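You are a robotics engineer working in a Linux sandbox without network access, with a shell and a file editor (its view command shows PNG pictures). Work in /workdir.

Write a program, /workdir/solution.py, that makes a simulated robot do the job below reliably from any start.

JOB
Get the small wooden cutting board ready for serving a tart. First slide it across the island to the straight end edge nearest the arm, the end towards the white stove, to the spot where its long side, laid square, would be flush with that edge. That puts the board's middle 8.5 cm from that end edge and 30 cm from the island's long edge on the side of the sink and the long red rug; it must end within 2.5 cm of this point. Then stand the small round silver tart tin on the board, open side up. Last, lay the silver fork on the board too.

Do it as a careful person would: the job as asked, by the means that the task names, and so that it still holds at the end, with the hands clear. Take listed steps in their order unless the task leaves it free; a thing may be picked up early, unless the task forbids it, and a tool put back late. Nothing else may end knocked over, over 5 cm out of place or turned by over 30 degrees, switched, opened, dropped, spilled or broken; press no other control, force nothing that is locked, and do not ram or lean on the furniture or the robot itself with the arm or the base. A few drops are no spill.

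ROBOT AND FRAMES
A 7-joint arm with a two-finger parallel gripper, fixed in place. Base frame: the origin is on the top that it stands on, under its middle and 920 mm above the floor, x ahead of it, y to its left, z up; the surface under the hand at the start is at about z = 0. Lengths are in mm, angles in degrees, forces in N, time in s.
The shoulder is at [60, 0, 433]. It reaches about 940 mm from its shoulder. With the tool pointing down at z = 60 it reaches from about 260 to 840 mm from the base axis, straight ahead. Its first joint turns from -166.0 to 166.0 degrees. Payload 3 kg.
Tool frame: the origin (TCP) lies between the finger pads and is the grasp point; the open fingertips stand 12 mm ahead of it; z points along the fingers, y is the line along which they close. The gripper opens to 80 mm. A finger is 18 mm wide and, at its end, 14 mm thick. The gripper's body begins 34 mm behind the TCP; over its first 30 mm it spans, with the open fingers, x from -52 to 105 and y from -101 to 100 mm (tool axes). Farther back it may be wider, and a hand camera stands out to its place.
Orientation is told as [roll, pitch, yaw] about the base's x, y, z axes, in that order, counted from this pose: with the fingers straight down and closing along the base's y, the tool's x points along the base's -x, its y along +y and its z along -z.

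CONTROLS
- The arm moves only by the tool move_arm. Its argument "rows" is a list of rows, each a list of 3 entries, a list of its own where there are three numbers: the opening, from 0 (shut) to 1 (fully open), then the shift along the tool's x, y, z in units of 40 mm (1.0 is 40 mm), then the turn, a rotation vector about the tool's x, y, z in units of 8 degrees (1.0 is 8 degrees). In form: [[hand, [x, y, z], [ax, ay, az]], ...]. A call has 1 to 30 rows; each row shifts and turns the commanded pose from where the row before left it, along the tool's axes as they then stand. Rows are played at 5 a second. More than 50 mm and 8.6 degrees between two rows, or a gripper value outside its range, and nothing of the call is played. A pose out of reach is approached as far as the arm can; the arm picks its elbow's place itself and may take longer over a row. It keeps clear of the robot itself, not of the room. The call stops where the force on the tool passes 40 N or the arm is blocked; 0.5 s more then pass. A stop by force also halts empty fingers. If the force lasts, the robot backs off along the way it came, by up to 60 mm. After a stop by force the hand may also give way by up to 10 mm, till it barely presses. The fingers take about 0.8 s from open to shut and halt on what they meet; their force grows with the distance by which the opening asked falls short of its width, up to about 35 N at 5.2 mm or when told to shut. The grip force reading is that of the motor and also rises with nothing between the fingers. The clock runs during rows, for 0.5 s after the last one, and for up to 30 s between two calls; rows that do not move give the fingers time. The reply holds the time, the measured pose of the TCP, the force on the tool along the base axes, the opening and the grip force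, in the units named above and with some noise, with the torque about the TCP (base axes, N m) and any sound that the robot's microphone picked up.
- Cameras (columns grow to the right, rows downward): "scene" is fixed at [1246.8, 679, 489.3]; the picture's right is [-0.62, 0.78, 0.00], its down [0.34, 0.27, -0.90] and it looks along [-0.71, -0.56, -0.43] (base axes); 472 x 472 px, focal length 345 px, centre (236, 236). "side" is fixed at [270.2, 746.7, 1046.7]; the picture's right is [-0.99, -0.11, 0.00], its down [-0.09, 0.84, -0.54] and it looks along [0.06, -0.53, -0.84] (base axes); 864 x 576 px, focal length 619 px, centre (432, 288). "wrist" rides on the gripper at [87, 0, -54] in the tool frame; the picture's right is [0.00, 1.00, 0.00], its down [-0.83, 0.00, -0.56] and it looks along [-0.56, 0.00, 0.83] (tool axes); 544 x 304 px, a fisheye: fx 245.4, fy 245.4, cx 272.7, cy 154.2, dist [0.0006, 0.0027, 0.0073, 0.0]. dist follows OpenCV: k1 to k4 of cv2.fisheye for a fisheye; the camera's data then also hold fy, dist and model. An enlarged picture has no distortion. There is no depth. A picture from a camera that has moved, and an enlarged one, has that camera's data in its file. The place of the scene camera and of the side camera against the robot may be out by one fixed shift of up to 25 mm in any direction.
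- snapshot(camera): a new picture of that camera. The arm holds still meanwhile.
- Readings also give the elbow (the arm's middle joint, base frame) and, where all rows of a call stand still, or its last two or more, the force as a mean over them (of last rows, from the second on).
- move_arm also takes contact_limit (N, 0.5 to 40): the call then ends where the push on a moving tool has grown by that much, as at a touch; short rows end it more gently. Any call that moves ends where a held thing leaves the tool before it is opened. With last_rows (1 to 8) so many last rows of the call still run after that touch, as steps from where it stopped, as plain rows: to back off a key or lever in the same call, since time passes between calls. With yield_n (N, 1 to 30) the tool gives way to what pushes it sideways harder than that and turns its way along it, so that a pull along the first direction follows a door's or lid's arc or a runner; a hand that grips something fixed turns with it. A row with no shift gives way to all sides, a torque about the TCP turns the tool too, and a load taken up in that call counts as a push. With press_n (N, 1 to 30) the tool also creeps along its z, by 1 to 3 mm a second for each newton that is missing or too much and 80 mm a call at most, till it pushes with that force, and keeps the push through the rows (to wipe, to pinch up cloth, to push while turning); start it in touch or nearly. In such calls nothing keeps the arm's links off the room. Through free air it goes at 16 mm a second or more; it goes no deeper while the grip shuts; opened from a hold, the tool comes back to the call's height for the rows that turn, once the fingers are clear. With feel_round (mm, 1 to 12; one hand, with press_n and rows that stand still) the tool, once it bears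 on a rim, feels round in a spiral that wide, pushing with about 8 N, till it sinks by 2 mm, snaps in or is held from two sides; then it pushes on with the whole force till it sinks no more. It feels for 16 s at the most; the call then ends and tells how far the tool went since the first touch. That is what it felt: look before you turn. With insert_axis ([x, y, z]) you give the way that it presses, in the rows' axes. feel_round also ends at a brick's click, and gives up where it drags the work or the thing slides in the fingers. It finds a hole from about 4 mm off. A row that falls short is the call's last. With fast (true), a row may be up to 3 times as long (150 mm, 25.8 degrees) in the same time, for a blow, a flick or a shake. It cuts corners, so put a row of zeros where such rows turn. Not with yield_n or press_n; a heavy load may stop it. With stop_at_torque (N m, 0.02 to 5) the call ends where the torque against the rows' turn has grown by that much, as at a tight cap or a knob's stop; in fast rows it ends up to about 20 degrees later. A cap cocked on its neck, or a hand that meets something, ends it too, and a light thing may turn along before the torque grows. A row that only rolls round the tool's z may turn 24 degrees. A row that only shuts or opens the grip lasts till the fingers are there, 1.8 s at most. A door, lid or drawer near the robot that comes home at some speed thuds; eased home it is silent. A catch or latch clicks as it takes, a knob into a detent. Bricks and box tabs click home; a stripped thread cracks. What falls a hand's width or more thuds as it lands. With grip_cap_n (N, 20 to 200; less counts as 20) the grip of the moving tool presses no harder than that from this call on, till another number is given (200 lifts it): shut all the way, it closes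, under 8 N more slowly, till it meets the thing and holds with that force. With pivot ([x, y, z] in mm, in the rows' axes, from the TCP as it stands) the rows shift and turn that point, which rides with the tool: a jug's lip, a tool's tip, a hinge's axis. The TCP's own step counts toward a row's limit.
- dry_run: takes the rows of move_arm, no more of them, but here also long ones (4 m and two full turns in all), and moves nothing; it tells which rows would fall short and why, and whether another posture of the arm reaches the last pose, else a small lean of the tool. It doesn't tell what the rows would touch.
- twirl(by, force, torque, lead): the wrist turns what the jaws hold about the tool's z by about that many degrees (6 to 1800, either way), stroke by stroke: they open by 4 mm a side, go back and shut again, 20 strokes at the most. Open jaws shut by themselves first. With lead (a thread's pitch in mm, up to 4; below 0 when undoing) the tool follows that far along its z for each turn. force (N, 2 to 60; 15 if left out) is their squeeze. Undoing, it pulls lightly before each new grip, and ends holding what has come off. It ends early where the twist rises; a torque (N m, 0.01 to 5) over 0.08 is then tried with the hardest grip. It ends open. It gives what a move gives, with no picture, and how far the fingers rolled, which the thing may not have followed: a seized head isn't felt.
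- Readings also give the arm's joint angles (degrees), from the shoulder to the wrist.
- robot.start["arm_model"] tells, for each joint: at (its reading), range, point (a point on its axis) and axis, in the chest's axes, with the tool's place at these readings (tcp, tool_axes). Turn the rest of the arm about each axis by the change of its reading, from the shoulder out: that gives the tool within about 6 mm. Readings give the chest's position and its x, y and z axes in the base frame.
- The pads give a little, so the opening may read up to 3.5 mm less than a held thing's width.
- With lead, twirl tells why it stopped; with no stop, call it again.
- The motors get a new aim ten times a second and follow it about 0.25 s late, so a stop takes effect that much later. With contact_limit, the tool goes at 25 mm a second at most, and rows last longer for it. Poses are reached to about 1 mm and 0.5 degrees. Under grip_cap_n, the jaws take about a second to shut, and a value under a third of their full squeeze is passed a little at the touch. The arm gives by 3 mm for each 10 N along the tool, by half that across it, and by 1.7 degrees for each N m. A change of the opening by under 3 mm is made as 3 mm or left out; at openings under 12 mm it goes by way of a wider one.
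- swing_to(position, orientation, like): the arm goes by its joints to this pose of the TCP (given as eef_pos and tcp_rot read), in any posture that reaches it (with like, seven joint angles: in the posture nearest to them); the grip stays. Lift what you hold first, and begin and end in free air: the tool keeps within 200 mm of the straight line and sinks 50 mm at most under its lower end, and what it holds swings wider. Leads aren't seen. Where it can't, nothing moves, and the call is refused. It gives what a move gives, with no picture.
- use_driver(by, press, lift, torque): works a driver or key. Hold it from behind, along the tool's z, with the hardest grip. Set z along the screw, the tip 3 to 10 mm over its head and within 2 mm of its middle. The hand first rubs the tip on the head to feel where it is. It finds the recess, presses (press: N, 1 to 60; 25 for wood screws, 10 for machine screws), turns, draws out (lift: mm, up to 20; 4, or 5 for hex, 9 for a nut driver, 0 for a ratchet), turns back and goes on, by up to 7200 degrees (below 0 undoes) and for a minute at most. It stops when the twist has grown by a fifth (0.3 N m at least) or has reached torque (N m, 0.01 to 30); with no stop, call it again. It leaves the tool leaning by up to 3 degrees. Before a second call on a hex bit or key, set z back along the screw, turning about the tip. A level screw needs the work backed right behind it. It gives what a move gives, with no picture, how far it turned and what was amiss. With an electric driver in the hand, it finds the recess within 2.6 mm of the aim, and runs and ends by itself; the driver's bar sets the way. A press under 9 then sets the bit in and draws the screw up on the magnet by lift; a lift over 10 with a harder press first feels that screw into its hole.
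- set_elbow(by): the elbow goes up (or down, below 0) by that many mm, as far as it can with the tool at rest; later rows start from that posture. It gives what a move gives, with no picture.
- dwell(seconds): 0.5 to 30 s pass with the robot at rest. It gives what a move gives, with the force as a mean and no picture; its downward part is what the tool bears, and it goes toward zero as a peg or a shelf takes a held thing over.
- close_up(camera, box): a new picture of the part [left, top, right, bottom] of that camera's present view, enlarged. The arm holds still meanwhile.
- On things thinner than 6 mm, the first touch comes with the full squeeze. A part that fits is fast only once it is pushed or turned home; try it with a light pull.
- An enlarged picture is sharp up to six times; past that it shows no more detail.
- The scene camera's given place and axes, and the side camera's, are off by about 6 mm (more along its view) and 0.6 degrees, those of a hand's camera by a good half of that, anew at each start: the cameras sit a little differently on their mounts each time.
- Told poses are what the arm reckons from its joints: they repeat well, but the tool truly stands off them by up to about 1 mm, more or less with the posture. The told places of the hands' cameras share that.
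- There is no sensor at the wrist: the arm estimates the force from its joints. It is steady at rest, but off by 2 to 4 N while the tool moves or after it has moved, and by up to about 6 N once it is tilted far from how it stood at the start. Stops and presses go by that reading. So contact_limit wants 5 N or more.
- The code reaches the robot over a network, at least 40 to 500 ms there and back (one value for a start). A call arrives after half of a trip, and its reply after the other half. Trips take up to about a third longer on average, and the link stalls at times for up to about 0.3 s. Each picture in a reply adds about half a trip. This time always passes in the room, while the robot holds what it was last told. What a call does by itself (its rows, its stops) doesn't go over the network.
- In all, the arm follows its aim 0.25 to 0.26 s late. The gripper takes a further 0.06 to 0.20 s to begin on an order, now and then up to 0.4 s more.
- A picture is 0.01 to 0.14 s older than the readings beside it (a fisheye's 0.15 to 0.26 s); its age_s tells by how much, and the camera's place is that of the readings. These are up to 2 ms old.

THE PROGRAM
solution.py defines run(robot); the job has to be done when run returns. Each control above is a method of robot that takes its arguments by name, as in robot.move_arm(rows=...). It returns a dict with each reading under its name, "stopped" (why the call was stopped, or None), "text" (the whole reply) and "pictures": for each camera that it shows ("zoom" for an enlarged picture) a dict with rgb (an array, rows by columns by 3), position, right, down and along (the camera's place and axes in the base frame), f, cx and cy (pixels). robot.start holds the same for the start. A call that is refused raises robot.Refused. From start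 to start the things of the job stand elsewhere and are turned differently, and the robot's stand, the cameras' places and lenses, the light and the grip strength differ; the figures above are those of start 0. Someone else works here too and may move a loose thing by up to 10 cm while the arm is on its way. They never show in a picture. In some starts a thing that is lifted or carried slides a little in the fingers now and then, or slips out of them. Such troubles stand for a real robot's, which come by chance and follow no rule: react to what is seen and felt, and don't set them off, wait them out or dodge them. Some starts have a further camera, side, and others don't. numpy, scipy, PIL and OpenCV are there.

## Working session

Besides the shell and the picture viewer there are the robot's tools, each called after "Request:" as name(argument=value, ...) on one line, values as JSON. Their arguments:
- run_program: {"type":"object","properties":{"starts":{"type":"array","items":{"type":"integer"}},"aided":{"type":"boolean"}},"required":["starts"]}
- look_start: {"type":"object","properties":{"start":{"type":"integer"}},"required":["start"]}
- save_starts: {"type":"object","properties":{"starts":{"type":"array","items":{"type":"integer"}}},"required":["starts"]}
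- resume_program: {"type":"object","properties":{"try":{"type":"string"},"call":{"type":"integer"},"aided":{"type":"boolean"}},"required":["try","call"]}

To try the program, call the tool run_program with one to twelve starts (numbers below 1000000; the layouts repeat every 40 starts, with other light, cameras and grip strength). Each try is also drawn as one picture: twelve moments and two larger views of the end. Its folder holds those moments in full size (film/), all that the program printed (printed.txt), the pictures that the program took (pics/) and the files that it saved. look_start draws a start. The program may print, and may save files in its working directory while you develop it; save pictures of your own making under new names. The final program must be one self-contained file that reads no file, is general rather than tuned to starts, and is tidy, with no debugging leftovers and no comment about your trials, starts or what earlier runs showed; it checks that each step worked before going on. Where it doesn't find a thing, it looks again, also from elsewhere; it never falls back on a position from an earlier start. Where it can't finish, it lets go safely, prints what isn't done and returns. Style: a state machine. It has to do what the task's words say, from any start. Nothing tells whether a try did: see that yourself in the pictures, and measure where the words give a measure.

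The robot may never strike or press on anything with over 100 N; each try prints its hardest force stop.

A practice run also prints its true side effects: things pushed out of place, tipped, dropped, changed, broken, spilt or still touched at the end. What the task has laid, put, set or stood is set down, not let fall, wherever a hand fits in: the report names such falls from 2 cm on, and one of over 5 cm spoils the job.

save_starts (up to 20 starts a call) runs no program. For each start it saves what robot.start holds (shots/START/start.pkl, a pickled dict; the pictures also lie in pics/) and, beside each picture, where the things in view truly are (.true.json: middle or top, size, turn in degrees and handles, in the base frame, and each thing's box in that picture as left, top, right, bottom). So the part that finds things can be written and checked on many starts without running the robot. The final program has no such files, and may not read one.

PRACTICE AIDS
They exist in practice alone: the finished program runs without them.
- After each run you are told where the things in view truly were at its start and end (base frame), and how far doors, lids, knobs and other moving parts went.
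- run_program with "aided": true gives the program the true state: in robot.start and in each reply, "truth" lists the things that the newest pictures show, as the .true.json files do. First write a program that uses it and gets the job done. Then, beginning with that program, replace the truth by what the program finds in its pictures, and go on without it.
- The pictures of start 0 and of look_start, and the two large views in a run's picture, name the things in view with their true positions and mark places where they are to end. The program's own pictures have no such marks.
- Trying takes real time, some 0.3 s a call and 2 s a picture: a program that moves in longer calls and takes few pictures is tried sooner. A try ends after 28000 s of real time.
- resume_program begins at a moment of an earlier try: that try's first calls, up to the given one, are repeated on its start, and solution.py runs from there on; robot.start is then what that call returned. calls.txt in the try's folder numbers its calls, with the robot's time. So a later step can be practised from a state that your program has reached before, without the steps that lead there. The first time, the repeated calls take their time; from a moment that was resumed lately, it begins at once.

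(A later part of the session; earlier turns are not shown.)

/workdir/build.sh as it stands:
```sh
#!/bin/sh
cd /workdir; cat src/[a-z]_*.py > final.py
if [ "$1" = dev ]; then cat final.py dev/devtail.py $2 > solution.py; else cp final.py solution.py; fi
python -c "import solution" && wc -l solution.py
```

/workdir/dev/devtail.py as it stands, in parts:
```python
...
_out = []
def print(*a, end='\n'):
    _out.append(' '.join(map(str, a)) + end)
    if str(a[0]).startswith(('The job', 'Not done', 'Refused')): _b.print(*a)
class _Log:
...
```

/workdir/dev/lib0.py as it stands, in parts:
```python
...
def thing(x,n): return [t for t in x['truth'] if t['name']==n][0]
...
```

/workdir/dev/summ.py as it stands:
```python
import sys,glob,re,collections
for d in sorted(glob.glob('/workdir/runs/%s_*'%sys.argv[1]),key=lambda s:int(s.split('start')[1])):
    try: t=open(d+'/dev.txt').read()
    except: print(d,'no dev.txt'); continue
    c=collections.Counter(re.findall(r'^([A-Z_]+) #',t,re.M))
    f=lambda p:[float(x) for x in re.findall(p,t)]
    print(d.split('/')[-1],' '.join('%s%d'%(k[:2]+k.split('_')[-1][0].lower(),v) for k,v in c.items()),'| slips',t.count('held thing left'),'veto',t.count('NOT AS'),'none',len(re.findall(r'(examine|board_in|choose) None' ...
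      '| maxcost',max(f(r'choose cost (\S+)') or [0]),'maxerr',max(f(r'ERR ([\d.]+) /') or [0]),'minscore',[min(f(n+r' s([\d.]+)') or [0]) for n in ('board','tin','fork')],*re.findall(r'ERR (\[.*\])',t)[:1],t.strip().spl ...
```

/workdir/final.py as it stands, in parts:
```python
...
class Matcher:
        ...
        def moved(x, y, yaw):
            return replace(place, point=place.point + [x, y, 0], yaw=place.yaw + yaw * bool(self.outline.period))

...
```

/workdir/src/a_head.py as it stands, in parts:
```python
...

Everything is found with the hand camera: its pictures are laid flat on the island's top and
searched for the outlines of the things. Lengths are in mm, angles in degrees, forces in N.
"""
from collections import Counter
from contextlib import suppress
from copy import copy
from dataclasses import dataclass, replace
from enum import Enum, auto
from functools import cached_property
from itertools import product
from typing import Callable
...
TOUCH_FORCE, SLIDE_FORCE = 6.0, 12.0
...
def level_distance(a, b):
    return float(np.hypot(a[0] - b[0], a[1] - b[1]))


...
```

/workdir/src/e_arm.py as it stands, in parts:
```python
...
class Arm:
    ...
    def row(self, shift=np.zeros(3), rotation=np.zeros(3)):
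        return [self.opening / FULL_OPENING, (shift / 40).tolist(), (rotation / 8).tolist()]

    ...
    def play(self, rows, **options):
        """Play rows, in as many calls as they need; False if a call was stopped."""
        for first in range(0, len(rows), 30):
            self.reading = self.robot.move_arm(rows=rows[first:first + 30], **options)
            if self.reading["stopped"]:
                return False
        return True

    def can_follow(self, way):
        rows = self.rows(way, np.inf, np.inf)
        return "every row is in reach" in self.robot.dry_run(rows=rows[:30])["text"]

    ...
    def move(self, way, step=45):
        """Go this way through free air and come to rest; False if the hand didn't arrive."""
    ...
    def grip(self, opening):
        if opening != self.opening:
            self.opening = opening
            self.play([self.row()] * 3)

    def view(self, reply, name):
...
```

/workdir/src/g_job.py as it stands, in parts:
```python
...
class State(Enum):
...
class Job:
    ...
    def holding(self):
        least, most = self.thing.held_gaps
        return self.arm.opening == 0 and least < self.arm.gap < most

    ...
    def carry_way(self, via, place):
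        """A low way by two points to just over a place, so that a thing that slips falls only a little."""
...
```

```bash
cd /workdir && python dev/summ.py 018; for s in 40 45; do echo == $s; grep -E 'INJECT|board_in|examine|stopped|NOT|swing|FAILED|dry' runs/018_start$s/dev.txt | cut -c1-110 | uniq -c | head -50; done
```

```text
018_start40 SUs1 FIb12 SLb7 FIt8 PIu4 CAc4 SEd4 | slips 0 veto 5 none 0 dry 0 movefail 0 otherstops 0 | maxcost 2.0 maxerr 3.3 minscore [0.74, 0.87, 0.71] [0.2 0.4 0. ] The job is done. end t=362 calls 191
018_start45 SUs1 FIb12 SLb7 FIt8 PIu4 CAc4 SEd4 | slips 0 veto 5 none 0 dry 0 movefail 0 otherstops 0 | maxcost 3.5 maxerr 3.1 minscore [0.68, 0.88, 0.68] [-0.5  1.2  0. ] The job is done. end t=376 calls 188
018_start52 SUs1 FIb11 SLb6 FIt8 PIu4 CAc4 SEd4 | slips 0 veto 5 none 0 dry 0 movefail 0 otherstops 0 | maxcost 6.4 maxerr 3.3 minscore [0.71, 0.86, 0.84] [-0.2 -0.2  0. ] The job is done. end t=356 calls 177
== 40
      1       swing -> [-48.0, -13.0, -2.0, 134.0, -1.0, 75.0, 1.0] miss [ 0.1  0.1 -0.4] t 8.5 None
      1       swing -> [58.0, -13.0, 11.0, 134.0, 2.0, 74.0, -2.0] miss [-0.1 -0.4 -0.5] t 20.2 None
      1    board_in bread board s0.76 at [-130, -410, 0] yaw 0 ERR 3.1 / -0.0 (tilt 0)
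      1    board_in bread board s0.76 at [-132, -412, 0] yaw 0 ERR 3.3 / -0.0 (tilt 0)
      1    board_in bread board s0.76 at [-5, -20, 0] yaw -7 ERR 1.5 / -0.1 (tilt 0)
      1    board_in bread board s0.77 at [0, -6, 0] yaw -2 ERR 2.8 / -0.2 (tilt 0)
      1    examine tart tin s0.90 at [700, -98, 0] yaw 0 ERR 1.7 / 0.0 (tilt 0) 0
      1    INJECT alarm
      1    NOT AS EXPECTED; go on False
      1    board_in bread board s0.77 at [0, -6, 0] yaw -2 ERR 2.6 / -0.2 (tilt 0)
      1    examine tart tin s0.90 at [696, -95, 0] yaw 0 ERR 0.8 / 0.0 (tilt 0) 0
      1    INJECT goal shift 310
      1    board_in bread board s0.76 at [-58, 62, 0] yaw -2 ERR 2.6 / -0.4 (tilt 0)
      1    board_in bread board s0.77 at [52, -65, 0] yaw 1 ERR 2.3 / 0.6 (tilt 0)
      1    board_in bread board s0.75 at [6, -6, 0] yaw -2 ERR 1.4 / 0.3 (tilt 0)
      1    examine tart tin s0.87 at [-36, 10, 22] yaw 0 ERR 2.0 / 0.0 (tilt 0) 0
      1    examine silver fork s0.71 at [776, -274, 0] yaw -5 ERR 1.2 / -0.2 (tilt 0) 0
      1    INJECT alarm
      1    NOT AS EXPECTED; go on False
      1    board_in bread board s0.75 at [6, -6, 0] yaw -1 ERR 1.2 / 0.5 (tilt 0)
      1    examine tart tin s0.89 at [-37, 10, 22] yaw 0 ERR 1.9 / 0.0 (tilt 0) 0
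      1    examine silver fork s0.72 at [778, -273, 0] yaw -5 ERR 1.6 / 0.1 (tilt 0) 0
      1    INJECT goal shift 323
      1    board_in bread board s0.74 at [-67, 48, 0] yaw -1 ERR 1.4 / 0.6 (tilt 0)
      1    NOT AS EXPECTED; go on True
      1    board_in bread board s0.77 at [66, -50, 0] yaw -1 ERR 2.6 / -0.7 (tilt 0)
      1    NOT AS EXPECTED; go on False
      1    board_in bread board s0.78 at [66, -50, 0] yaw 0 ERR 2.6 / -0.0 (tilt 0)
      1    NOT AS EXPECTED; go on True
      1    board_in bread board s0.75 at [9, -4, 0] yaw -1 ERR 1.9 / -0.0 (tilt 0)
      1    examine tart tin s0.87 at [-32, 10, 22] yaw 0 ERR 1.5 / 0.0 (tilt 0) 0
      1    examine silver fork s0.75 at [5, -56, 22] yaw 178 ERR 2.0 / 0.0 (tilt 0) 0
== 45
      1    board_in bread board s0.68 at [-62, -317, 0] yaw 0 ERR 1.6 / 0.1 (tilt 0)
      1    board_in bread board s0.78 at [-62, -317, 0] yaw 0 ERR 1.6 / 0.1 (tilt 0)
      1    board_in bread board s0.75 at [-2, -73, 0] yaw -1 ERR 1.9 / -0.4 (tilt 0)
      1    board_in bread board s0.78 at [0, 0, 0] yaw 0 ERR 1.6 / 0.1 (tilt 0)
      1    examine tart tin s0.90 at [704, 4, 0] yaw 0 ERR 1.2 / 0.0 (tilt 0) 0
      1    INJECT alarm
      1    NOT AS EXPECTED; go on False
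      1    board_in bread board s0.78 at [0, 0, 0] yaw 0 ERR 1.6 / 0.1 (tilt 0)
      1    examine tart tin s0.90 at [701, 8, 0] yaw 0 ERR 1.1 / 0.0 (tilt 0) 0
      1    INJECT goal shift 290
      1    board_in bread board s0.76 at [-30, 85, 0] yaw 0 ERR 1.6 / 0.1 (tilt 0)
      1    board_in bread board s0.74 at [29, -83, 0] yaw 0 ERR 2.7 / 0.1 (tilt 0)
      1    board_in bread board s0.75 at [2, -1, 0] yaw 0 ERR 1.5 / 0.5 (tilt 0)
      1    examine tart tin s0.88 at [-42, 20, 22] yaw 0 ERR 2.1 / 0.0 (tilt 0) 0
      1    examine silver fork s0.68 at [789, -298, 0] yaw 0 ERR 1.7 / 0.2 (tilt 0) 0
      1    INJECT alarm
      1    NOT AS EXPECTED; go on False
      1    board_in bread board s0.76 at [2, -1, 0] yaw 0 ERR 1.5 / 0.1 (tilt 0)
      1    examine tart tin s0.90 at [-41, 20, 22] yaw 0 ERR 2.2 / 0.0 (tilt 0) 0
      1    examine silver fork s0.68 at [791, -296, 0] yaw -1 ERR 2.3 / 0.4 (tilt 0) 0
      1    INJECT goal shift 246
      1    board_in bread board s0.76 at [38, 82, 0] yaw 0 ERR 2.5 / 0.1 (tilt 0)
      1    NOT AS EXPECTED; go on True
      1    board_in bread board s0.74 at [-32, -78, 0] yaw 1 ERR 2.6 / -0.0 (tilt 0)
      1    NOT AS EXPECTED; go on False
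      1    board_in bread board s0.74 at [-32, -78, 0] yaw 0 ERR 2.6 / -0.9 (tilt 0)
      1    NOT AS EXPECTED; go on True
      1    board_in bread board s0.74 at [-5, -6, 0] yaw 3 ERR 1.7 / 0.0 (tilt 0)
      1    examine tart tin s0.90 at [-48, 13, 22] yaw 0 ERR 2.6 / 0.0 (tilt 0) 0
      1    examine silver fork s0.82 at [-5, -57, 22] yaw -179 ERR 3.1 / -0.0 (tilt 0) 0
```

```bash
cd /workdir && ./build.sh && (python -m pyflakes final.py 2>&1 | head; awk 'length>120{print FILENAME": "FNR": "length}' src/*.py; python - <<'E'
import re,ast
s=open('final.py').read(); t=ast.parse(s)
names=set()
for n in ast.walk(t):
    if isinstance(n,(ast.FunctionDef,ast.ClassDef)): names.add(n.name)
    if isinstance(n,ast.Name) and isinstance(n.ctx,ast.Store): names.add(n.id)
    if isinstance(n,ast.Attribute) and isinstance(n.ctx,ast.Store): names.add(n.attr)
    if isinstance(n,ast.alias): names.add(n.asname or n.name)
    if isinstance(n,ast.arg): names.add(n.arg)
print('used once:',[n for n in names if len(re.findall(r'\b%s\b'%re.escape(n),s))<2])
E
); sed -n '/^class State/,$p' final.py
```

```text
1170 solution.py
python3.13: No module named pyflakes
src/g_job.py: 254: 122
used once: ['carry', 'find_thing', 'slide_board', 'give_up', 'survey', 'pick_up', 'set_down', 'find_board']
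class State(Enum):
    SURVEY = auto()
    FIND_BOARD = auto()
    SLIDE_BOARD = auto()
    FIND_THING = auto()
    PICK_UP = auto()
    CARRY = auto()
    SET_DOWN = auto()
    GIVE_UP = auto()
    END = auto()


MOST_VISITS = {State.SURVEY: 5, State.FIND_BOARD: 50, State.SLIDE_BOARD: 14, State.FIND_THING: 90,
               State.PICK_UP: 32, State.CARRY: 32, State.SET_DOWN: 16, State.GIVE_UP: 3}
BOARD_STEP = "slide the board to the end edge"


class Job:
    """The state machine. Each state is a method that returns the next state."""

    def __init__(self, robot):
        self.robot, self.arm = robot, Arm(robot)
        self.visits = Counter()
        self.goal = self.heights = None
        self.board = self.board_view = None
        self.board_done = False
        self.thing = THINGS[0]      # the thing in turn; None once all are on the board
        self.places = {}            # where each thing was last seen or let go
        self.grip = self.destination = None
        self.failed_takes = []
        self.doubted = []           # places at which a last look missed what it expected

    def run(self):
        state = State.SURVEY
        while state is not State.END:
            self.visits[state] += 1
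            if self.visits[state] > MOST_VISITS[state]:
                state = State.END if state is State.GIVE_UP else State.GIVE_UP
                continue
            try:
                state = getattr(self, state.name.lower())()
            except self.robot.Refused as refusal:
                print("Refused:", refusal)
                state = State.CARRY if self.holding() and state is not State.GIVE_UP else state
        print("Not done: " + "; ".join(self.steps_left()) + "." if self.steps_left() else "The job is done.")

    def steps_left(self):
        if not self.board_done:
            return [BOARD_STEP] + [thing.step for thing in THINGS]
        return [thing.step for thing in THINGS[THINGS.index(self.thing):]] if self.thing else []

    # ---- states

    def survey(self):
        """Look over the island from on high, for the goal and for the board."""
        arm = self.arm
        arm.move([arm.pose.at_least(300)])
        azimuths = range(-50, 71, 40) if self.visits[State.SURVEY] % 2 else range(-70, 91, 32)
        views = [arm.look(camera_pose(around_shoulder(340, azimuth, 480), azimuth, -16)) for azimuth in azimuths]
        if self.goal is None:
            calibrate(views, arm.mount)
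            guess = guess_goal(views)
            if guess is None:
                return State.SURVEY
            views += [arm.look(viewpoint(guess.to_base(x, 0), 390)) for x in (50, -130)]
            calibrate(views, arm.mount)
            self.goal = measure_goal(views[-2:], guess)
            if self.goal is None:
                return State.SURVEY
            island = Place(self.goal.to_base(100, -150), self.goal.yaw)
            self.heights = Heights(self.goal, least_wood=0.6 * woodiness(views, island, 350, 200))
        self.heights.update(views)
        board = self.board_in(views, self.goal.to_base(250, -280), 650, least=0.35)
        if board is None:
            return State.SURVEY
        self.note_board(board)
        return State.FIND_BOARD

    def find_board(self):
        """Look at the board from close by. It is checked anew after every step, and the things after it."""
        self.board_done, self.thing = False, THINGS[0]
        for swing in (0, 35, -35):
            self.board_view = self.look(viewpoint(self.board.point, 380, swing))
            board = self.board_in([self.board_view], self.board.point, 260)
            if board:
                break
        else:
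            return State.SURVEY
        moved = level_distance(board.point, self.board.point)
        self.note_board(board)
        if moved > 60:
            return State.FIND_BOARD
        exacting = not self.visits[State.PICK_UP] and self.visits[State.SLIDE_BOARD] < 5
        self.board_done = level_distance(board.point, self.goal.point) < (7 if exacting else GOAL_TOLERANCE - 9)
        return State.FIND_THING if self.board_done else State.SLIDE_BOARD

    def slide_board(self):
        """Press two spread fingertips on the board, see that it still lies as it did, and draw it to the goal."""
        arm, heights = self.arm, self.known_heights()
        hand, options = hand_points(FULL_OPENING), []
        for x, y, yaw in product((0, -30, 30, -60, 60), (-25, 0, 25, 45), (90, 60, 120)):
            start = Pose(np.array([x, y, BOARD_TOP + FINGERTIP]), turn("z", yaw) @ TOOL_DOWN)
            # The fingers end behind the goal, so that no board under them can be drawn off the edge.
            end = Pose(start.point - [0, y + 25, 0], start.axes).at(self.goal)
            start = start.at(self.board)
            cramped = max(400 - level_distance(start.point, SHOULDER), 0) / 15
            cost = (abs(x) + y + abs(yaw - 90)) / 40 + cramped + start.strain() + end.strain()
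            options.append((cost + heights.overlap(start.to_base(hand)), (start, end)))
        stroke = self.choose(options, lambda stroke: [*arm.route(stroke[0]), stroke[1]])
        if stroke is None:
            return State.FIND_BOARD
        start, end = stroke
        landed = arm.move(arm.route(start.backed(HOVER))) and abs(arm.feel(start, beyond=8)) < 5
        if landed and self.go_on(same_grain(self.board_view, arm.snap(), self.board), self.board):
            arm.play([arm.row()] * 3, press_n=SLIDE_FORCE)
            arm.follow([Pose(at_height(end.point, arm.pose.point[2]), end.axes)], step=15, press_n=SLIDE_FORCE)
            self.note_board(Place(self.board.point + at_height(arm.pose.point - start.point, 0), self.goal.yaw))
        arm.move([arm.pose.raised(50)])
        return State.FIND_BOARD

    def find_thing(self):
        """Find the thing in turn: pass on to the next if it is on the board, or else have it picked up."""
        thing = self.thing
        place = next(filter(None, (self.examine(thing, *guess) for guess in self.guesses(thing))), None)
        if place is None:
            return State.GIVE_UP
        self.places[thing] = place
        if not (place.board_high() and on_board(self.board, thing.outline.at(place), -5).all()):
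            return State.PICK_UP
        self.thing = next(iter(THINGS[THINGS.index(thing) + 1:]), None)
        return State.FIND_THING if self.thing else State.END

    def pick_up(self):
        """Choose a grip clear of the neighbours, see from just above that the thing is still there, and take it."""
        arm, thing, place = self.arm, self.thing, self.places[self.thing]
        heights, hand, options = self.known_heights(without=thing), hand_points(thing.opening), []
        failed = [take for take in self.failed_takes if level_distance(take.point, place.point) < 60]
        lifted = Place(at_height(place.point, thing.lift), place.yaw)
        for grip in thing.grips:
            take = grip.take.at(place)
            cost = grip.cost + take.strain() + grip.hold.at(lifted).strain() + abs(take.attitude()[2]) / 90
            cost += 8 * sum(take.resembles(other) for other in failed) + heights.overlap(take.to_base(hand))
            options.append((cost, grip))
        grip = self.choose(options, lambda grip: [*arm.route(grip.take.at(place)), grip.hold.at(lifted)])
        arm.opening = thing.opening
        if grip is None or not arm.move(arm.route(grip.take.at(place).backed(HOVER))):
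            return State.FIND_THING
        if not self.go_on(self.still_there(thing, place), place):
            return State.FIND_THING
        self.grip, self.places[thing], take = grip, place.upright(), grip.take.at(place)
        if arm.feel(take, beyond=8 * thing.taken_at_top) < 3.5 + 3 * len(failed):
            arm.grip(0)
        if self.holding():
            return State.CARRY
        self.failed_takes.append(take)
        self.let_go()
        return State.FIND_THING

    def carry(self):
        """Carry the thing to a free spot over the board."""
        arm, thing, hold = self.arm, self.thing, self.grip.hold
        heights, hand, options = self.known_heights(without=thing), hand_points(thing.opening), []
        via = heights.barest_way(arm.pose.point, self.board.point, thing.radius)
        for x, y, yaw, cost in thing.spots:
            place = Place(self.board.to_base(x, y, BOARD_TOP), self.board.yaw + yaw)
            pose = hold.at(place)
            cost += sum(step.strain() for step in self.carry_way(via, place))
            cost += abs(pose.attitude()[2] - arm.pose.attitude()[2]) / 60
            options.append((cost + heights.overlap(np.vstack([pose.to_base(hand), thing.outline.at(place)])), place))
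        self.destination = self.choose(options, lambda place: [*self.carry_way(via, place), hold.at(place)])
        arrived = self.destination and arm.move(self.carry_way(via, self.destination), step=25)
        if not self.holding():
            return self.lose_hold()
        return State.SET_DOWN if arrived else State.CARRY

    def set_down(self):
        """Lower the thing till it bears, and let go. If the board has been moved, put the thing back first."""
        arm = self.arm
        if not self.go_on(same_grain(self.board_view, arm.snap(), self.board), self.board):
            self.destination = self.places[self.thing]
            via = self.heights.barest_way(arm.pose.point, self.destination.point, self.thing.radius)
            arm.move(self.carry_way(via, self.destination), step=25)
        if not self.holding():
            return self.lose_hold()
        arm.feel(self.grip.hold.at(self.destination), beyond=BOARD_TOP + 8)
        self.places[self.thing] = self.destination
        self.let_go()
        return State.FIND_BOARD

    def give_up(self):
        """Set down whatever is held, and draw the hand clear."""
        arm = self.arm
        if self.holding():
            arm.feel(Pose(at_height(arm.pose.point, 0), arm.pose.axes))
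            self.let_go()
        arm.move([arm.pose.at_least(TRAVEL_HEIGHT)])
        return State.END

    # ---- looking

    def look(self, pose):
        view = self.arm.look(pose)
        self.heights.update([view])
        return view

    def board_in(self, views, point, reach, least=0.5):
        """The board within reach of a point: its outline with wood inside. Its yaw is the one nearer the goal's."""
        matcher = Matcher(BOARD, views, Place(at_height(point, 0), self.goal.yaw), reach, min(reach, 420), 2.5)
        for place in matcher.search(4, lambda points: on_island(self.goal, points)):
            if place.score > least and woodiness(views, place, 110, 65) > self.heights.least_wood:
                return replace(place, yaw=self.goal.yaw + wrap(place.yaw - self.goal.yaw, 180))
        return None

    def likely_places(self, thing, views, point, reach, cell):
        """The best fits of the thing's outline, on the island's top and on the board, the best first."""
        def allowed(points):
            return on_island(self.goal, points) & (on_board(self.board, points) == bool(level))

        places = []
        for level in (0.0, BOARD_TOP):
            area = Place(at_height(point, level), self.goal.yaw)
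            places += Matcher(thing.outline, views, area, reach, min(reach, 420), cell).search(4, allowed)
        return sorted((place for place in places if place.score > 0.35), key=lambda place: -place.score)[:3]

    def guesses(self, thing):
        """Where to look for a thing, and from which side: first where it was, then where new sweeps suggest."""
        if thing in self.places:
            yield self.places[thing].point, 0
        for radius, swing in ((590, 0), (460, 35), (640, -35)):
            views = [self.arm.look(camera_pose(around_shoulder(radius, azimuth, 420), azimuth, -10))
                     for azimuth in self.goal.yaw + np.array([95, 70, 50, 30, 10])]
            self.heights.update(views)
            found = {other: self.likely_places(other, views, self.goal.to_base(290, -280), 680, 2.5)
                     for other in THINGS if other is thing or other not in self.places}
            self.places.update({other: places[0] for other, places in found.items() if places and other is not thing})
            for place in found[thing]:
                yield place.point, swing
            if thing in self.places:
                yield self.places[thing].point, swing or 20

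    def examine(self, thing, point, swing):
        """The thing's place, if a close look shows it near that point, its detail too."""
        view = self.look(viewpoint(point, 280, swing))
        for place in self.likely_places(thing, [view], point, 210, 1.5):
            zoom = self.arm.zoom(view, place.point, thing.radius)
            outer = Matcher(thing.outline, [zoom], place, thing.radius, thing.radius, 1.0)
            inner = Matcher(thing.detail, [zoom], place, thing.radius, thing.radius, 0.6)
            place = find_lean(outer, inner, outer.refine(place), thing.foot)
            detail = inner.refine(place)
            if place.score > 0.45 and detail.score > thing.least_detail and level_distance(detail.point, place.point) < 6:
                return place
        return None

    def still_there(self, thing, place):
        """Whether the hand, from where it is, sees the thing's outline at that place."""
        seen = Matcher(thing.outline, [self.arm.snap()], place, thing.radius, thing.radius, 1.2).refine(place)
        return seen.score > 0.3 and level_distance(seen.point, place.point) < 10

    # ---- judging and planning

    def go_on(self, as_expected, place):
        """Whether to go on after a last look. A place that was doubted, and then found again, is trusted."""
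        if as_expected or any(level_distance(other.point, place.point) < 4 for other in self.doubted):
            return True
        self.doubted.append(place)
        return False

    def note_board(self, board):
        """Take note of the board's new place; what lies on it has gone along."""
        for thing, place in self.places.items():
            if place.board_high():
                self.places[thing] = Place(board.to_base(*self.board.from_base(place.point)),
                                           place.yaw + board.yaw - self.board.yaw)
        self.board = board

    def holding(self):
        least, most = self.thing.held_gaps
        return self.arm.opening == 0 and least < self.arm.gap < most

    def known_heights(self, without=None):
        """The map, with the board and the things of the job at their known heights."""
        heights = self.heights.marked(BOARD, self.board, 0, 28)
        for thing, place in self.places.items():
            heights = heights.marked(thing.outline, place, 0, 28)
        heights = heights.marked(BOARD, self.board, BOARD_TOP)
        for thing, place in self.places.items():
            if thing is not without:
                heights = heights.marked(thing.outline, place, place.point[2] + thing.height, 8)
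        return heights

    def choose(self, options, way_for):
        """Of (cost, option) pairs, the cheapest option whose way the arm can follow."""
        cheapest = sorted(options, key=lambda pair: pair[0])[:25]
        return next((option for _, option in cheapest if self.arm.can_follow(way_for(option))), None)

    def carry_way(self, via, place):
        """A low way by two points to just over a place, so that a thing that slips falls only a little."""
        hold, start = self.grip.hold, self.arm.pose
        height = hold.point[2] + self.thing.lift
        if start.point[2] < height - 10:
            start = hold.at(self.places[self.thing])
        start, end = (Pose(at_height(pose.point, height), pose.axes) for pose in (start, hold.at(place)))
        way = [start, *swivel(start, at_height(via[0], height), 0)]
        return [*way, *swivel(way[-1], at_height(via[1], height), end.attitude()[2] - start.attitude()[2]), end]

    # ---- letting go

    def let_go(self):
        """Open just enough to free the thing, and draw back along the fingers."""
        self.arm.grip(self.thing.opening - 4)
        self.arm.move([self.arm.pose.backed(50)], step=20)

    def lose_hold(self):
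        """The thing has slipped out: it is to be looked for under the hand."""
        self.places[self.thing] = Place(at_height(self.arm.pose.point, 0))
        self.let_go()
        return State.FIND_BOARD


def run(robot):
    Job(robot).run()
```

```bash
cd /workdir && python - <<'E'
def sub(f,a,b):
    s=open(f).read(); assert s.count(a)==1,(f,a,s.count(a)); open(f,'w').write(s.replace(a,b))
f='src/g_job.py'
sub(f,'''            if place.score > 0.45 and detail.score > thing.least_detail and level_distance(detail.point, place.point) < 6:
''','''            agreed = level_distance(detail.point, place.point) < 6
            if agreed and place.score > 0.45 and detail.score > thing.least_detail:
''')
sub(f,'''                state = State.CARRY if self.holding() and state is not State.GIVE_UP else state
''','''                state = State.CARRY if self.holding() and state is not State.GIVE_UP else state
            except Exception as error:
                print("Can't go on:", repr(error))
                state = State.GIVE_UP
''')
sub(f,'''            arm.move(self.carry_way(via, self.destination), step=25)
        if not self.holding():
''','''            arm.move(self.carry_way(via, self.destination), step=25)
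        arm.stay(1)
        if not self.holding():
''')
sub(f,'arm.play([arm.row()] * 3, press_n=SLIDE_FORCE)','arm.stay(3, press_n=SLIDE_FORCE)')
f='src/e_arm.py'
sub(f,'''    def can_follow(self, way):''','''    def stay(self, count, **options):
        """Rows that don't move: they give the fingers time, and bring a new reading."""
        self.play([self.row()] * count, **options)

    def can_follow(self, way):''')
sub(f,'            self.play([self.row()] * 3)\n','            self.stay(3)\n')
sub('src/a_head.py','''Everything is found with the hand camera: its pictures are laid flat on the island's top and
searched for the outlines of the things. Lengths are in mm, angles in degrees, forces in N.
''','''Everything is found with the hand camera: its pictures are laid flat on the island's top and
searched for the outlines of the things. The state machine is the class Job, at the end:

    SURVEY -> FIND_BOARD -> FIND_THING -> PICK_UP -> CARRY -> SET_DOWN -> FIND_BOARD ... -> END
                 |    ^
              SLIDE_BOARD

Every step leads back to a look, which checks it and so also mends what slipped or was moved.
Lengths are in mm, angles in degrees, forces in N.
''')
s=open('dev/devtail.py').read()
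s=s.replace("startswith(('The job', 'Not done', 'Refused')): _b.print(*a)","startswith(('The job', 'Not done', 'Refused', 'Can')): _b.print(*a)\n    if str(a[0]).startswith('Can'):\n        import traceback; _out.append(traceback.format_exc())")
open('dev/devtail.py','w').write(s)
E
./build.sh dev
```

```text
1257 solution.py
```

Request:
run_program(starts=[83,84,85,88,90,94,96,121,122,131,137,138], aided=true)

```text
start 83: the program ran to its end; ended at 202 s after 117 calls; force stops 0; side effects: none; picture: runs/019_start83/film.png
truly, at the start (base frame, mm): bread board middle [151.0, 272.0, 11.0], turned -45.0 degrees; island end top [389.0, 92.0, 0.0], turned -45.0 degrees; tart tin middle [854.0, -42.0, 12.0], turned 17.0 degrees; silver fork middle [769.0, -145.0, 5.0], turned -63.0 degrees; dish cloth middle [469.0, 170.0, 1.0], its own corners [[304.0, 161.0, 1.0], [472.0, 8.0, 1.0], [627.0, 177.0, 1.0], [459.0, 330.0, 1.0]], 100% lying open; wooden spoon middle [672.0, 64.0, 4.0], turned 40.0 degrees
truly, at the end (base frame, mm): bread board middle [469.0, 572.0, 11.0], turned -45.0 degrees; island end top [389.0, 92.0, 0.0], turned -45.0 degrees; tart tin middle [453.0, 615.0, 34.0], turned 91.0 degrees; silver fork middle [434.0, 533.0, 27.0], turned 135.0 degrees; dish cloth middle [469.0, 170.0, 1.0], its own corners [[304.0, 161.0, 1.0], [472.0, 8.0, 1.0], [627.0, 177.0, 1.0], [459.0, 330.0, 1.0]], 100% lying open
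truly, parts that move: top island drawer slides from 0 (shut) to 390 (open) mm: 0 at the start, 0 to 0 on the way, 0 at the end; bowl drawer slides from 0 (shut) to 390 (open) mm: 0 at the start, 0 to 0 on the way, 0 at the end; second island drawer slides from 0 (shut) to 390 (open) mm: 0 at the start, 0 to 0 on the way, 0 at the end
The job is done.

start 84: the program ran to its end; ended at 195 s after 84 calls; force stops 0; side effects: none; picture: runs/019_start84/film.png
truly, at the start (base frame, mm): bread board middle [44.0, 488.0, 11.0], turned -45.0 degrees; island end top [354.0, 127.0, 0.0], turned -45.0 degrees; tart tin middle [783.0, -1.0, 12.0], turned 129.0 degrees; silver fork middle [827.0, -132.0, 5.0], turned 43.0 degrees; dish cloth middle [434.0, 206.0, 1.0], its own corners [[268.0, 196.0, 1.0], [436.0, 44.0, 1.0], [591.0, 212.0, 1.0], [423.0, 365.0, 1.0]], 100% lying open
truly, at the end (base frame, mm): bread board middle [434.0, 610.0, 11.0], turned -45.0 degrees; island end top [354.0, 127.0, 0.0], turned -45.0 degrees; tart tin middle [417.0, 650.0, 34.0], turned -171.0 degrees; silver fork middle [398.0, 569.0, 27.0], turned 136.0 degrees; dish cloth middle [434.0, 206.0, 1.0], its own corners [[268.0, 196.0, 1.0], [436.0, 44.0, 1.0], [591.0, 212.0, 1.0], [423.0, 365.0, 1.0]], 100% lying open
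truly, parts that move: top island drawer slides from 0 (shut) to 390 (open) mm: 0 at the start, 0 to 0 on the way, 0 at the end; bowl drawer slides from 0 (shut) to 390 (open) mm: 0 at the start, 0 to 0 on the way, 0 at the end; second island drawer slides from 0 (shut) to 390 (open) mm: 0 at the start, 0 to 0 on the way, 0 at the end
The job is done.

start 85: the program ran to its end; ended at 203 s after 95 calls; force stops 1, the hardest at 40 N; side effects: none; picture: runs/019_start85/film.png
truly, at the start (base frame, mm): bread board middle [269.0, 234.0, 11.0], turned -90.0 degrees; island end top [190.0, -110.0, 0.0], turned -90.0 degrees; tart tin middle [590.0, -534.0, 12.0], turned 152.0 degrees; silver fork middle [287.0, -619.0, 5.0], turned -90.0 degrees; dish cloth middle [302.0, -112.0, 1.0], its own corners [[178.0, -1.0, 1.0], [189.0, -228.0, 1.0], [418.0, -218.0, 1.0], [407.0, 8.0, 1.0]], 100% lying open
truly, at the end (base frame, mm): bread board middle [585.0, 172.0, 11.0], turned -90.0 degrees; island end top [190.0, -110.0, 0.0], turned -90.0 degrees; tart tin middle [606.0, 221.0, 34.0], turned -124.0 degrees; silver fork middle [535.0, 168.0, 27.0], turned 89.0 degrees; dish cloth middle [302.0, -112.0, 1.0], its own corners [[178.0, -1.0, 1.0], [189.0, -228.0, 1.0], [418.0, -218.0, 1.0], [407.0, 8.0, 1.0]], 100% lying open
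truly, parts that move: top island drawer slides from 0 (shut) to 390 (open) mm: 0 at the start, 0 to 0 on the way, 0 at the end; second island drawer slides from 0 (shut) to 390 (open) mm: 0 at the start, 0 to 0 on the way, 0 at the end
The job is done.

start 88: the program ran to its end; ended at 152 s after 87 calls; force stops 0; side effects: none; picture: runs/019_start88/film.png
truly, at the start (base frame, mm): bread board middle [288.0, 639.0, 11.0], turned -45.0 degrees; island end top [283.0, 127.0, 0.0], turned -45.0 degrees; tart tin middle [870.0, -28.0, 12.0], turned 58.0 degrees; silver fork middle [682.0, -57.0, 5.0], turned 168.0 degrees; dish cloth middle [363.0, 206.0, 1.0], its own corners [[198.0, 196.0, 1.0], [365.0, 44.0, 1.0], [521.0, 212.0, 1.0], [353.0, 365.0, 1.0]], 100% lying open
truly, at the end (base frame, mm): bread board middle [359.0, 606.0, 11.0], turned -44.0 degrees; island end top [283.0, 127.0, 0.0], turned -45.0 degrees; tart tin middle [334.0, 649.0, 34.0], turned 134.0 degrees; silver fork middle [331.0, 559.0, 27.0], turned -43.0 degrees; dish cloth middle [363.0, 206.0, 1.0], its own corners [[198.0, 196.0, 1.0], [365.0, 44.0, 1.0], [521.0, 212.0, 1.0], [353.0, 365.0, 1.0]], 100% lying open
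The job is done.

start 90: the program ran to its end; ended at 158 s after 86 calls; force stops 0; side effects: none; picture: runs/019_start90/film.png
truly, at the start (base frame, mm): bread board middle [376.0, 571.0, 11.0], turned -45.0 degrees; island end top [354.0, 127.0, 0.0], turned -45.0 degrees; tart tin middle [810.0, -82.0, 12.0], turned -144.0 degrees; silver fork middle [707.0, -127.0, 5.0], turned -49.0 degrees; dish cloth middle [434.0, 206.0, 1.0], its own corners [[268.0, 196.0, 1.0], [436.0, 44.0, 1.0], [591.0, 212.0, 1.0], [423.0, 365.0, 1.0]], 100% lying open
truly, at the end (base frame, mm): bread board middle [429.0, 602.0, 11.0], turned -47.0 degrees; island end top [354.0, 127.0, 0.0], turned -45.0 degrees; tart tin middle [413.0, 640.0, 34.0], turned -58.0 degrees; silver fork middle [390.0, 566.0, 27.0], turned 132.0 degrees; dish cloth middle [434.0, 206.0, 1.0], its own corners [[268.0, 196.0, 1.0], [436.0, 44.0, 1.0], [591.0, 212.0, 1.0], [423.0, 365.0, 1.0]], 100% lying open
truly, parts that move: top island drawer slides from 0 (shut) to 390 (open) mm: 0 at the start, 0 to 0 on the way, 0 at the end
The job is done.

start 94: the program ran to its end; ended at 171 s after 92 calls; force stops 0; side effects: none; picture: runs/019_start94/film.png
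truly, at the start (base frame, mm): bread board middle [397.0, 318.0, 11.0], turned -90.0 degrees; island end top [190.0, -110.0, 0.0], turned -90.0 degrees; tart tin middle [608.0, -631.0, 12.0], turned 20.0 degrees; silver fork middle [389.0, -593.0, 5.0], turned -101.0 degrees; walnut middle [184.0, -402.0, 13.0], turned -103.0 degrees; silver soup spoon middle [200.0, -550.0, 4.0], turned -85.0 degrees; wooden spoon middle [370.0, -330.0, 4.0], turned -5.0 degrees; walnut middle [454.0, -412.0, 13.0], turned -97.0 degrees; cake plate middle [10.0, -503.0, 17.0], turned -90.0 degrees; cake plate middle [10.0, -502.0, 10.0], turned -90.0 degrees; walnut middle [544.0, -432.0, 13.0], turned -91.0 degrees; dish cloth middle [302.0, -112.0, 1.0], its own corners [[178.0, -1.0, 1.0], [189.0, -228.0, 1.0], [418.0, -218.0, 1.0], [407.0, 8.0, 1.0]], 100% lying open
truly, at the end (base frame, mm): bread board middle [586.0, 173.0, 11.0], turned -91.0 degrees; island end top [190.0, -110.0, 0.0], turned -90.0 degrees; tart tin middle [603.0, 215.0, 34.0], turned 91.0 degrees; silver fork middle [533.0, 172.0, 27.0], turned 89.0 degrees; dish cloth middle [302.0, -112.0, 1.0], its own corners [[178.0, -1.0, 1.0], [189.0, -228.0, 1.0], [418.0, -218.0, 1.0], [407.0, 8.0, 1.0]], 100% lying open
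truly, parts that move: top island drawer slides from 0 (shut) to 390 (open) mm: 0 at the start, 0 to 0 on the way, 0 at the end; second island drawer slides from 0 (shut) to 390 (open) mm: 0 at the start, 0 to 0 on the way, 0 at the end
The job is done.

start 96: the program ran to its end; ended at 195 s after 118 calls; force stops 0; side effects: none; picture: runs/019_start96/film.png
truly, at the start (base frame, mm): bread board middle [350.0, 177.0, 11.0], turned -90.0 degrees; island end top [190.0, -210.0, 0.0], turned -90.0 degrees; tart tin middle [539.0, -662.0, 12.0], turned -59.0 degrees; silver fork middle [355.0, -594.0, 5.0], turned 14.0 degrees; dish cloth middle [302.0, -212.0, 1.0], its own corners [[178.0, -101.0, 1.0], [189.0, -328.0, 1.0], [418.0, -318.0, 1.0], [407.0, -92.0, 1.0]], 100% lying open; wooden spoon middle [370.0, -430.0, 4.0], turned -5.0 degrees
truly, at the end (base frame, mm): bread board middle [586.0, 71.0, 11.0], turned -91.0 degrees; island end top [190.0, -210.0, 0.0], turned -90.0 degrees; tart tin middle [604.0, 119.0, 34.0], turned -7.0 degrees; silver fork middle [535.0, 66.0, 27.0], turned 90.0 degrees; dish cloth middle [302.0, -212.0, 1.0], its own corners [[178.0, -101.0, 1.0], [189.0, -328.0, 1.0], [418.0, -318.0, 1.0], [407.0, -92.0, 1.0]], 100% lying open
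truly, parts that move: second island drawer slides from 0 (shut) to 390 (open) mm: 0 at the start, 0 to 0 on the way, 0 at the end
The job is done.

start 121: the program ran to its end; ended at 170 s after 89 calls; force stops 0; side effects: none; picture: runs/019_start121/film.png
truly, at the start (base frame, mm): bread board middle [109.0, 575.0, 11.0], turned -45.0 degrees; island end top [283.0, 127.0, 0.0], turned -45.0 degrees; tart tin middle [774.0, -77.0, 12.0], turned 76.0 degrees; silver fork middle [636.0, -127.0, 5.0], turned -49.0 degrees; dish cloth middle [363.0, 206.0, 1.0], its own corners [[198.0, 196.0, 1.0], [365.0, 44.0, 1.0], [521.0, 212.0, 1.0], [353.0, 365.0, 1.0]], 100% lying open
truly, at the end (base frame, mm): bread board middle [362.0, 610.0, 11.0], turned -43.0 degrees; island end top [283.0, 127.0, 0.0], turned -45.0 degrees; tart tin middle [339.0, 651.0, 34.0], turned 149.0 degrees; silver fork middle [330.0, 568.0, 27.0], turned 138.0 degrees; dish cloth middle [363.0, 206.0, 1.0], its own corners [[198.0, 196.0, 1.0], [365.0, 44.0, 1.0], [521.0, 212.0, 1.0], [353.0, 365.0, 1.0]], 100% lying open
The job is done.

start 122: the program ran to its end; ended at 164 s after 85 calls; force stops 0; side effects: none; picture: runs/019_start122/film.png
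truly, at the start (base frame, mm): bread board middle [205.0, 413.0, 11.0], turned -45.0 degrees; island end top [318.0, 92.0, 0.0], turned -45.0 degrees; tart tin middle [858.0, -95.0, 12.0], turned -31.0 degrees; silver fork middle [718.0, -147.0, 5.0], turned -34.0 degrees; dish cloth middle [399.0, 170.0, 1.0], its own corners [[233.0, 161.0, 1.0], [401.0, 8.0, 1.0], [556.0, 177.0, 1.0], [388.0, 330.0, 1.0]], 100% lying open
truly, at the end (base frame, mm): bread board middle [398.0, 571.0, 11.0], turned -44.0 degrees; island end top [318.0, 92.0, 0.0], turned -45.0 degrees; tart tin middle [378.0, 612.0, 34.0], turned 53.0 degrees; silver fork middle [364.0, 532.0, 27.0], turned 134.0 degrees; dish cloth middle [399.0, 170.0, 1.0], its own corners [[233.0, 161.0, 1.0], [401.0, 8.0, 1.0], [556.0, 177.0, 1.0], [388.0, 330.0, 1.0]], 100% lying open
truly, parts that move: top island drawer slides from 0 (shut) to 390 (open) mm: 0 at the start, 0 to 0 on the way, 0 at the end; second island drawer slides from 0 (shut) to 390 (open) mm: 0 at the start, 0 to 0 on the way, 0 at the end
The job is done.

start 131: the program ran to its end; ended at 205 s after 106 calls; force stops 1, the hardest at 40 N; side effects: none; picture: runs/019_start131/film.png
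truly, at the start (base frame, mm): bread board middle [274.0, 609.0, 11.0], turned -45.0 degrees; island end top [389.0, 92.0, 0.0], turned -45.0 degrees; tart tin middle [842.0, -118.0, 12.0], turned 151.0 degrees; silver fork middle [747.0, -147.0, 5.0], turned 136.0 degrees; dish cloth middle [469.0, 170.0, 1.0], its own corners [[304.0, 161.0, 1.0], [472.0, 8.0, 1.0], [627.0, 177.0, 1.0], [459.0, 329.0, 1.0]], 100% lying open; wooden spoon middle [672.0, 64.0, 4.0], turned 40.0 degrees
truly, at the end (base frame, mm): bread board middle [466.0, 574.0, 11.0], turned -44.0 degrees; island end top [389.0, 92.0, 0.0], turned -45.0 degrees; tart tin middle [439.0, 620.0, 34.0], turned -160.0 degrees; silver fork middle [418.0, 534.0, 27.0], turned -43.0 degrees; dish cloth middle [469.0, 170.0, 1.0], its own corners [[304.0, 161.0, 1.0], [472.0, 8.0, 1.0], [627.0, 177.0, 1.0], [459.0, 329.0, 1.0]], 100% lying open
truly, parts that move: second island drawer slides from 0 (shut) to 390 (open) mm: 0 at the start, 0 to 0 on the way, 0 at the end
The job is done.

start 137: the program ran to its end; ended at 194 s after 112 calls; force stops 0; side effects: none; picture: runs/019_start137/film.png
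truly, at the start (base frame, mm): bread board middle [186.0, 377.0, 11.0], turned -45.0 degrees; island end top [318.0, 92.0, 0.0], turned -45.0 degrees; tart tin middle [888.0, 43.0, 12.0], turned 102.0 degrees; silver fork middle [662.0, -136.0, 5.0], turned 136.0 degrees; dish cloth middle [399.0, 170.0, 1.0], its own corners [[233.0, 161.0, 1.0], [401.0, 8.0, 1.0], [556.0, 177.0, 1.0], [388.0, 330.0, 1.0]], 100% lying open; wooden spoon middle [601.0, 64.0, 4.0], turned 40.0 degrees; walnut middle [718.0, 65.0, 13.0], turned -52.0 degrees; walnut middle [521.0, -119.0, 13.0], turned -58.0 degrees; walnut middle [796.0, 115.0, 13.0], turned -46.0 degrees
truly, at the end (base frame, mm): bread board middle [399.0, 570.0, 11.0], turned -45.0 degrees; island end top [318.0, 92.0, 0.0], turned -45.0 degrees; tart tin middle [379.0, 611.0, 34.0], turned 163.0 degrees; silver fork middle [353.0, 527.0, 27.0], turned -44.0 degrees; dish cloth middle [399.0, 170.0, 1.0], its own corners [[233.0, 161.0, 1.0], [401.0, 8.0, 1.0], [556.0, 177.0, 1.0], [388.0, 330.0, 1.0]], 100% lying open
truly, parts that move: second island drawer slides from 0 (shut) to 390 (open) mm: 0 at the start, 0 to 0 on the way, 0 at the end
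The job is done.

start 138: the program ran to its end; ended at 211 s after 108 calls; force stops 0; side effects: none; picture: runs/019_start138/film.png
truly, at the start (base frame, mm): bread board middle [240.0, 665.0, 11.0], turned -45.0 degrees; island end top [354.0, 127.0, 0.0], turned -45.0 degrees; tart tin middle [897.0, 8.0, 12.0], turned -158.0 degrees; silver fork middle [729.0, -94.0, 5.0], turned 129.0 degrees; walnut middle [556.0, -84.0, 13.0], turned -58.0 degrees; wooden spoon middle [636.0, 99.0, 4.0], turned 40.0 degrees; cake plate middle [504.0, -278.0, 17.0], turned -45.0 degrees; cake plate middle [504.0, -277.0, 10.0], turned -45.0 degrees; dish cloth middle [434.0, 205.0, 1.0], its own corners [[268.0, 196.0, 1.0], [436.0, 43.0, 1.0], [592.0, 212.0, 1.0], [424.0, 365.0, 1.0]], 100% lying open; silver soup spoon middle [672.0, -177.0, 4.0], turned -40.0 degrees; walnut middle [754.0, 101.0, 13.0], turned -52.0 degrees; kitchen roll middle [148.0, -205.0, 125.0], turned -45.0 degrees
truly, at the end (base frame, mm): bread board middle [433.0, 608.0, 11.0], turned -45.0 degrees; island end top [354.0, 127.0, 0.0], turned -45.0 degrees; tart tin middle [414.0, 651.0, 34.0], turned -94.0 degrees; silver fork middle [384.0, 566.0, 27.0], turned -45.0 degrees; dish cloth middle [434.0, 205.0, 1.0], its own corners [[268.0, 196.0, 1.0], [436.0, 43.0, 1.0], [592.0, 212.0, 1.0], [424.0, 365.0, 1.0]], 100% lying open
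truly, parts that move: top island drawer slides from 0 (shut) to 390 (open) mm: 0 at the start, 0 to 0 on the way, 0 at the end
The job is done.
```

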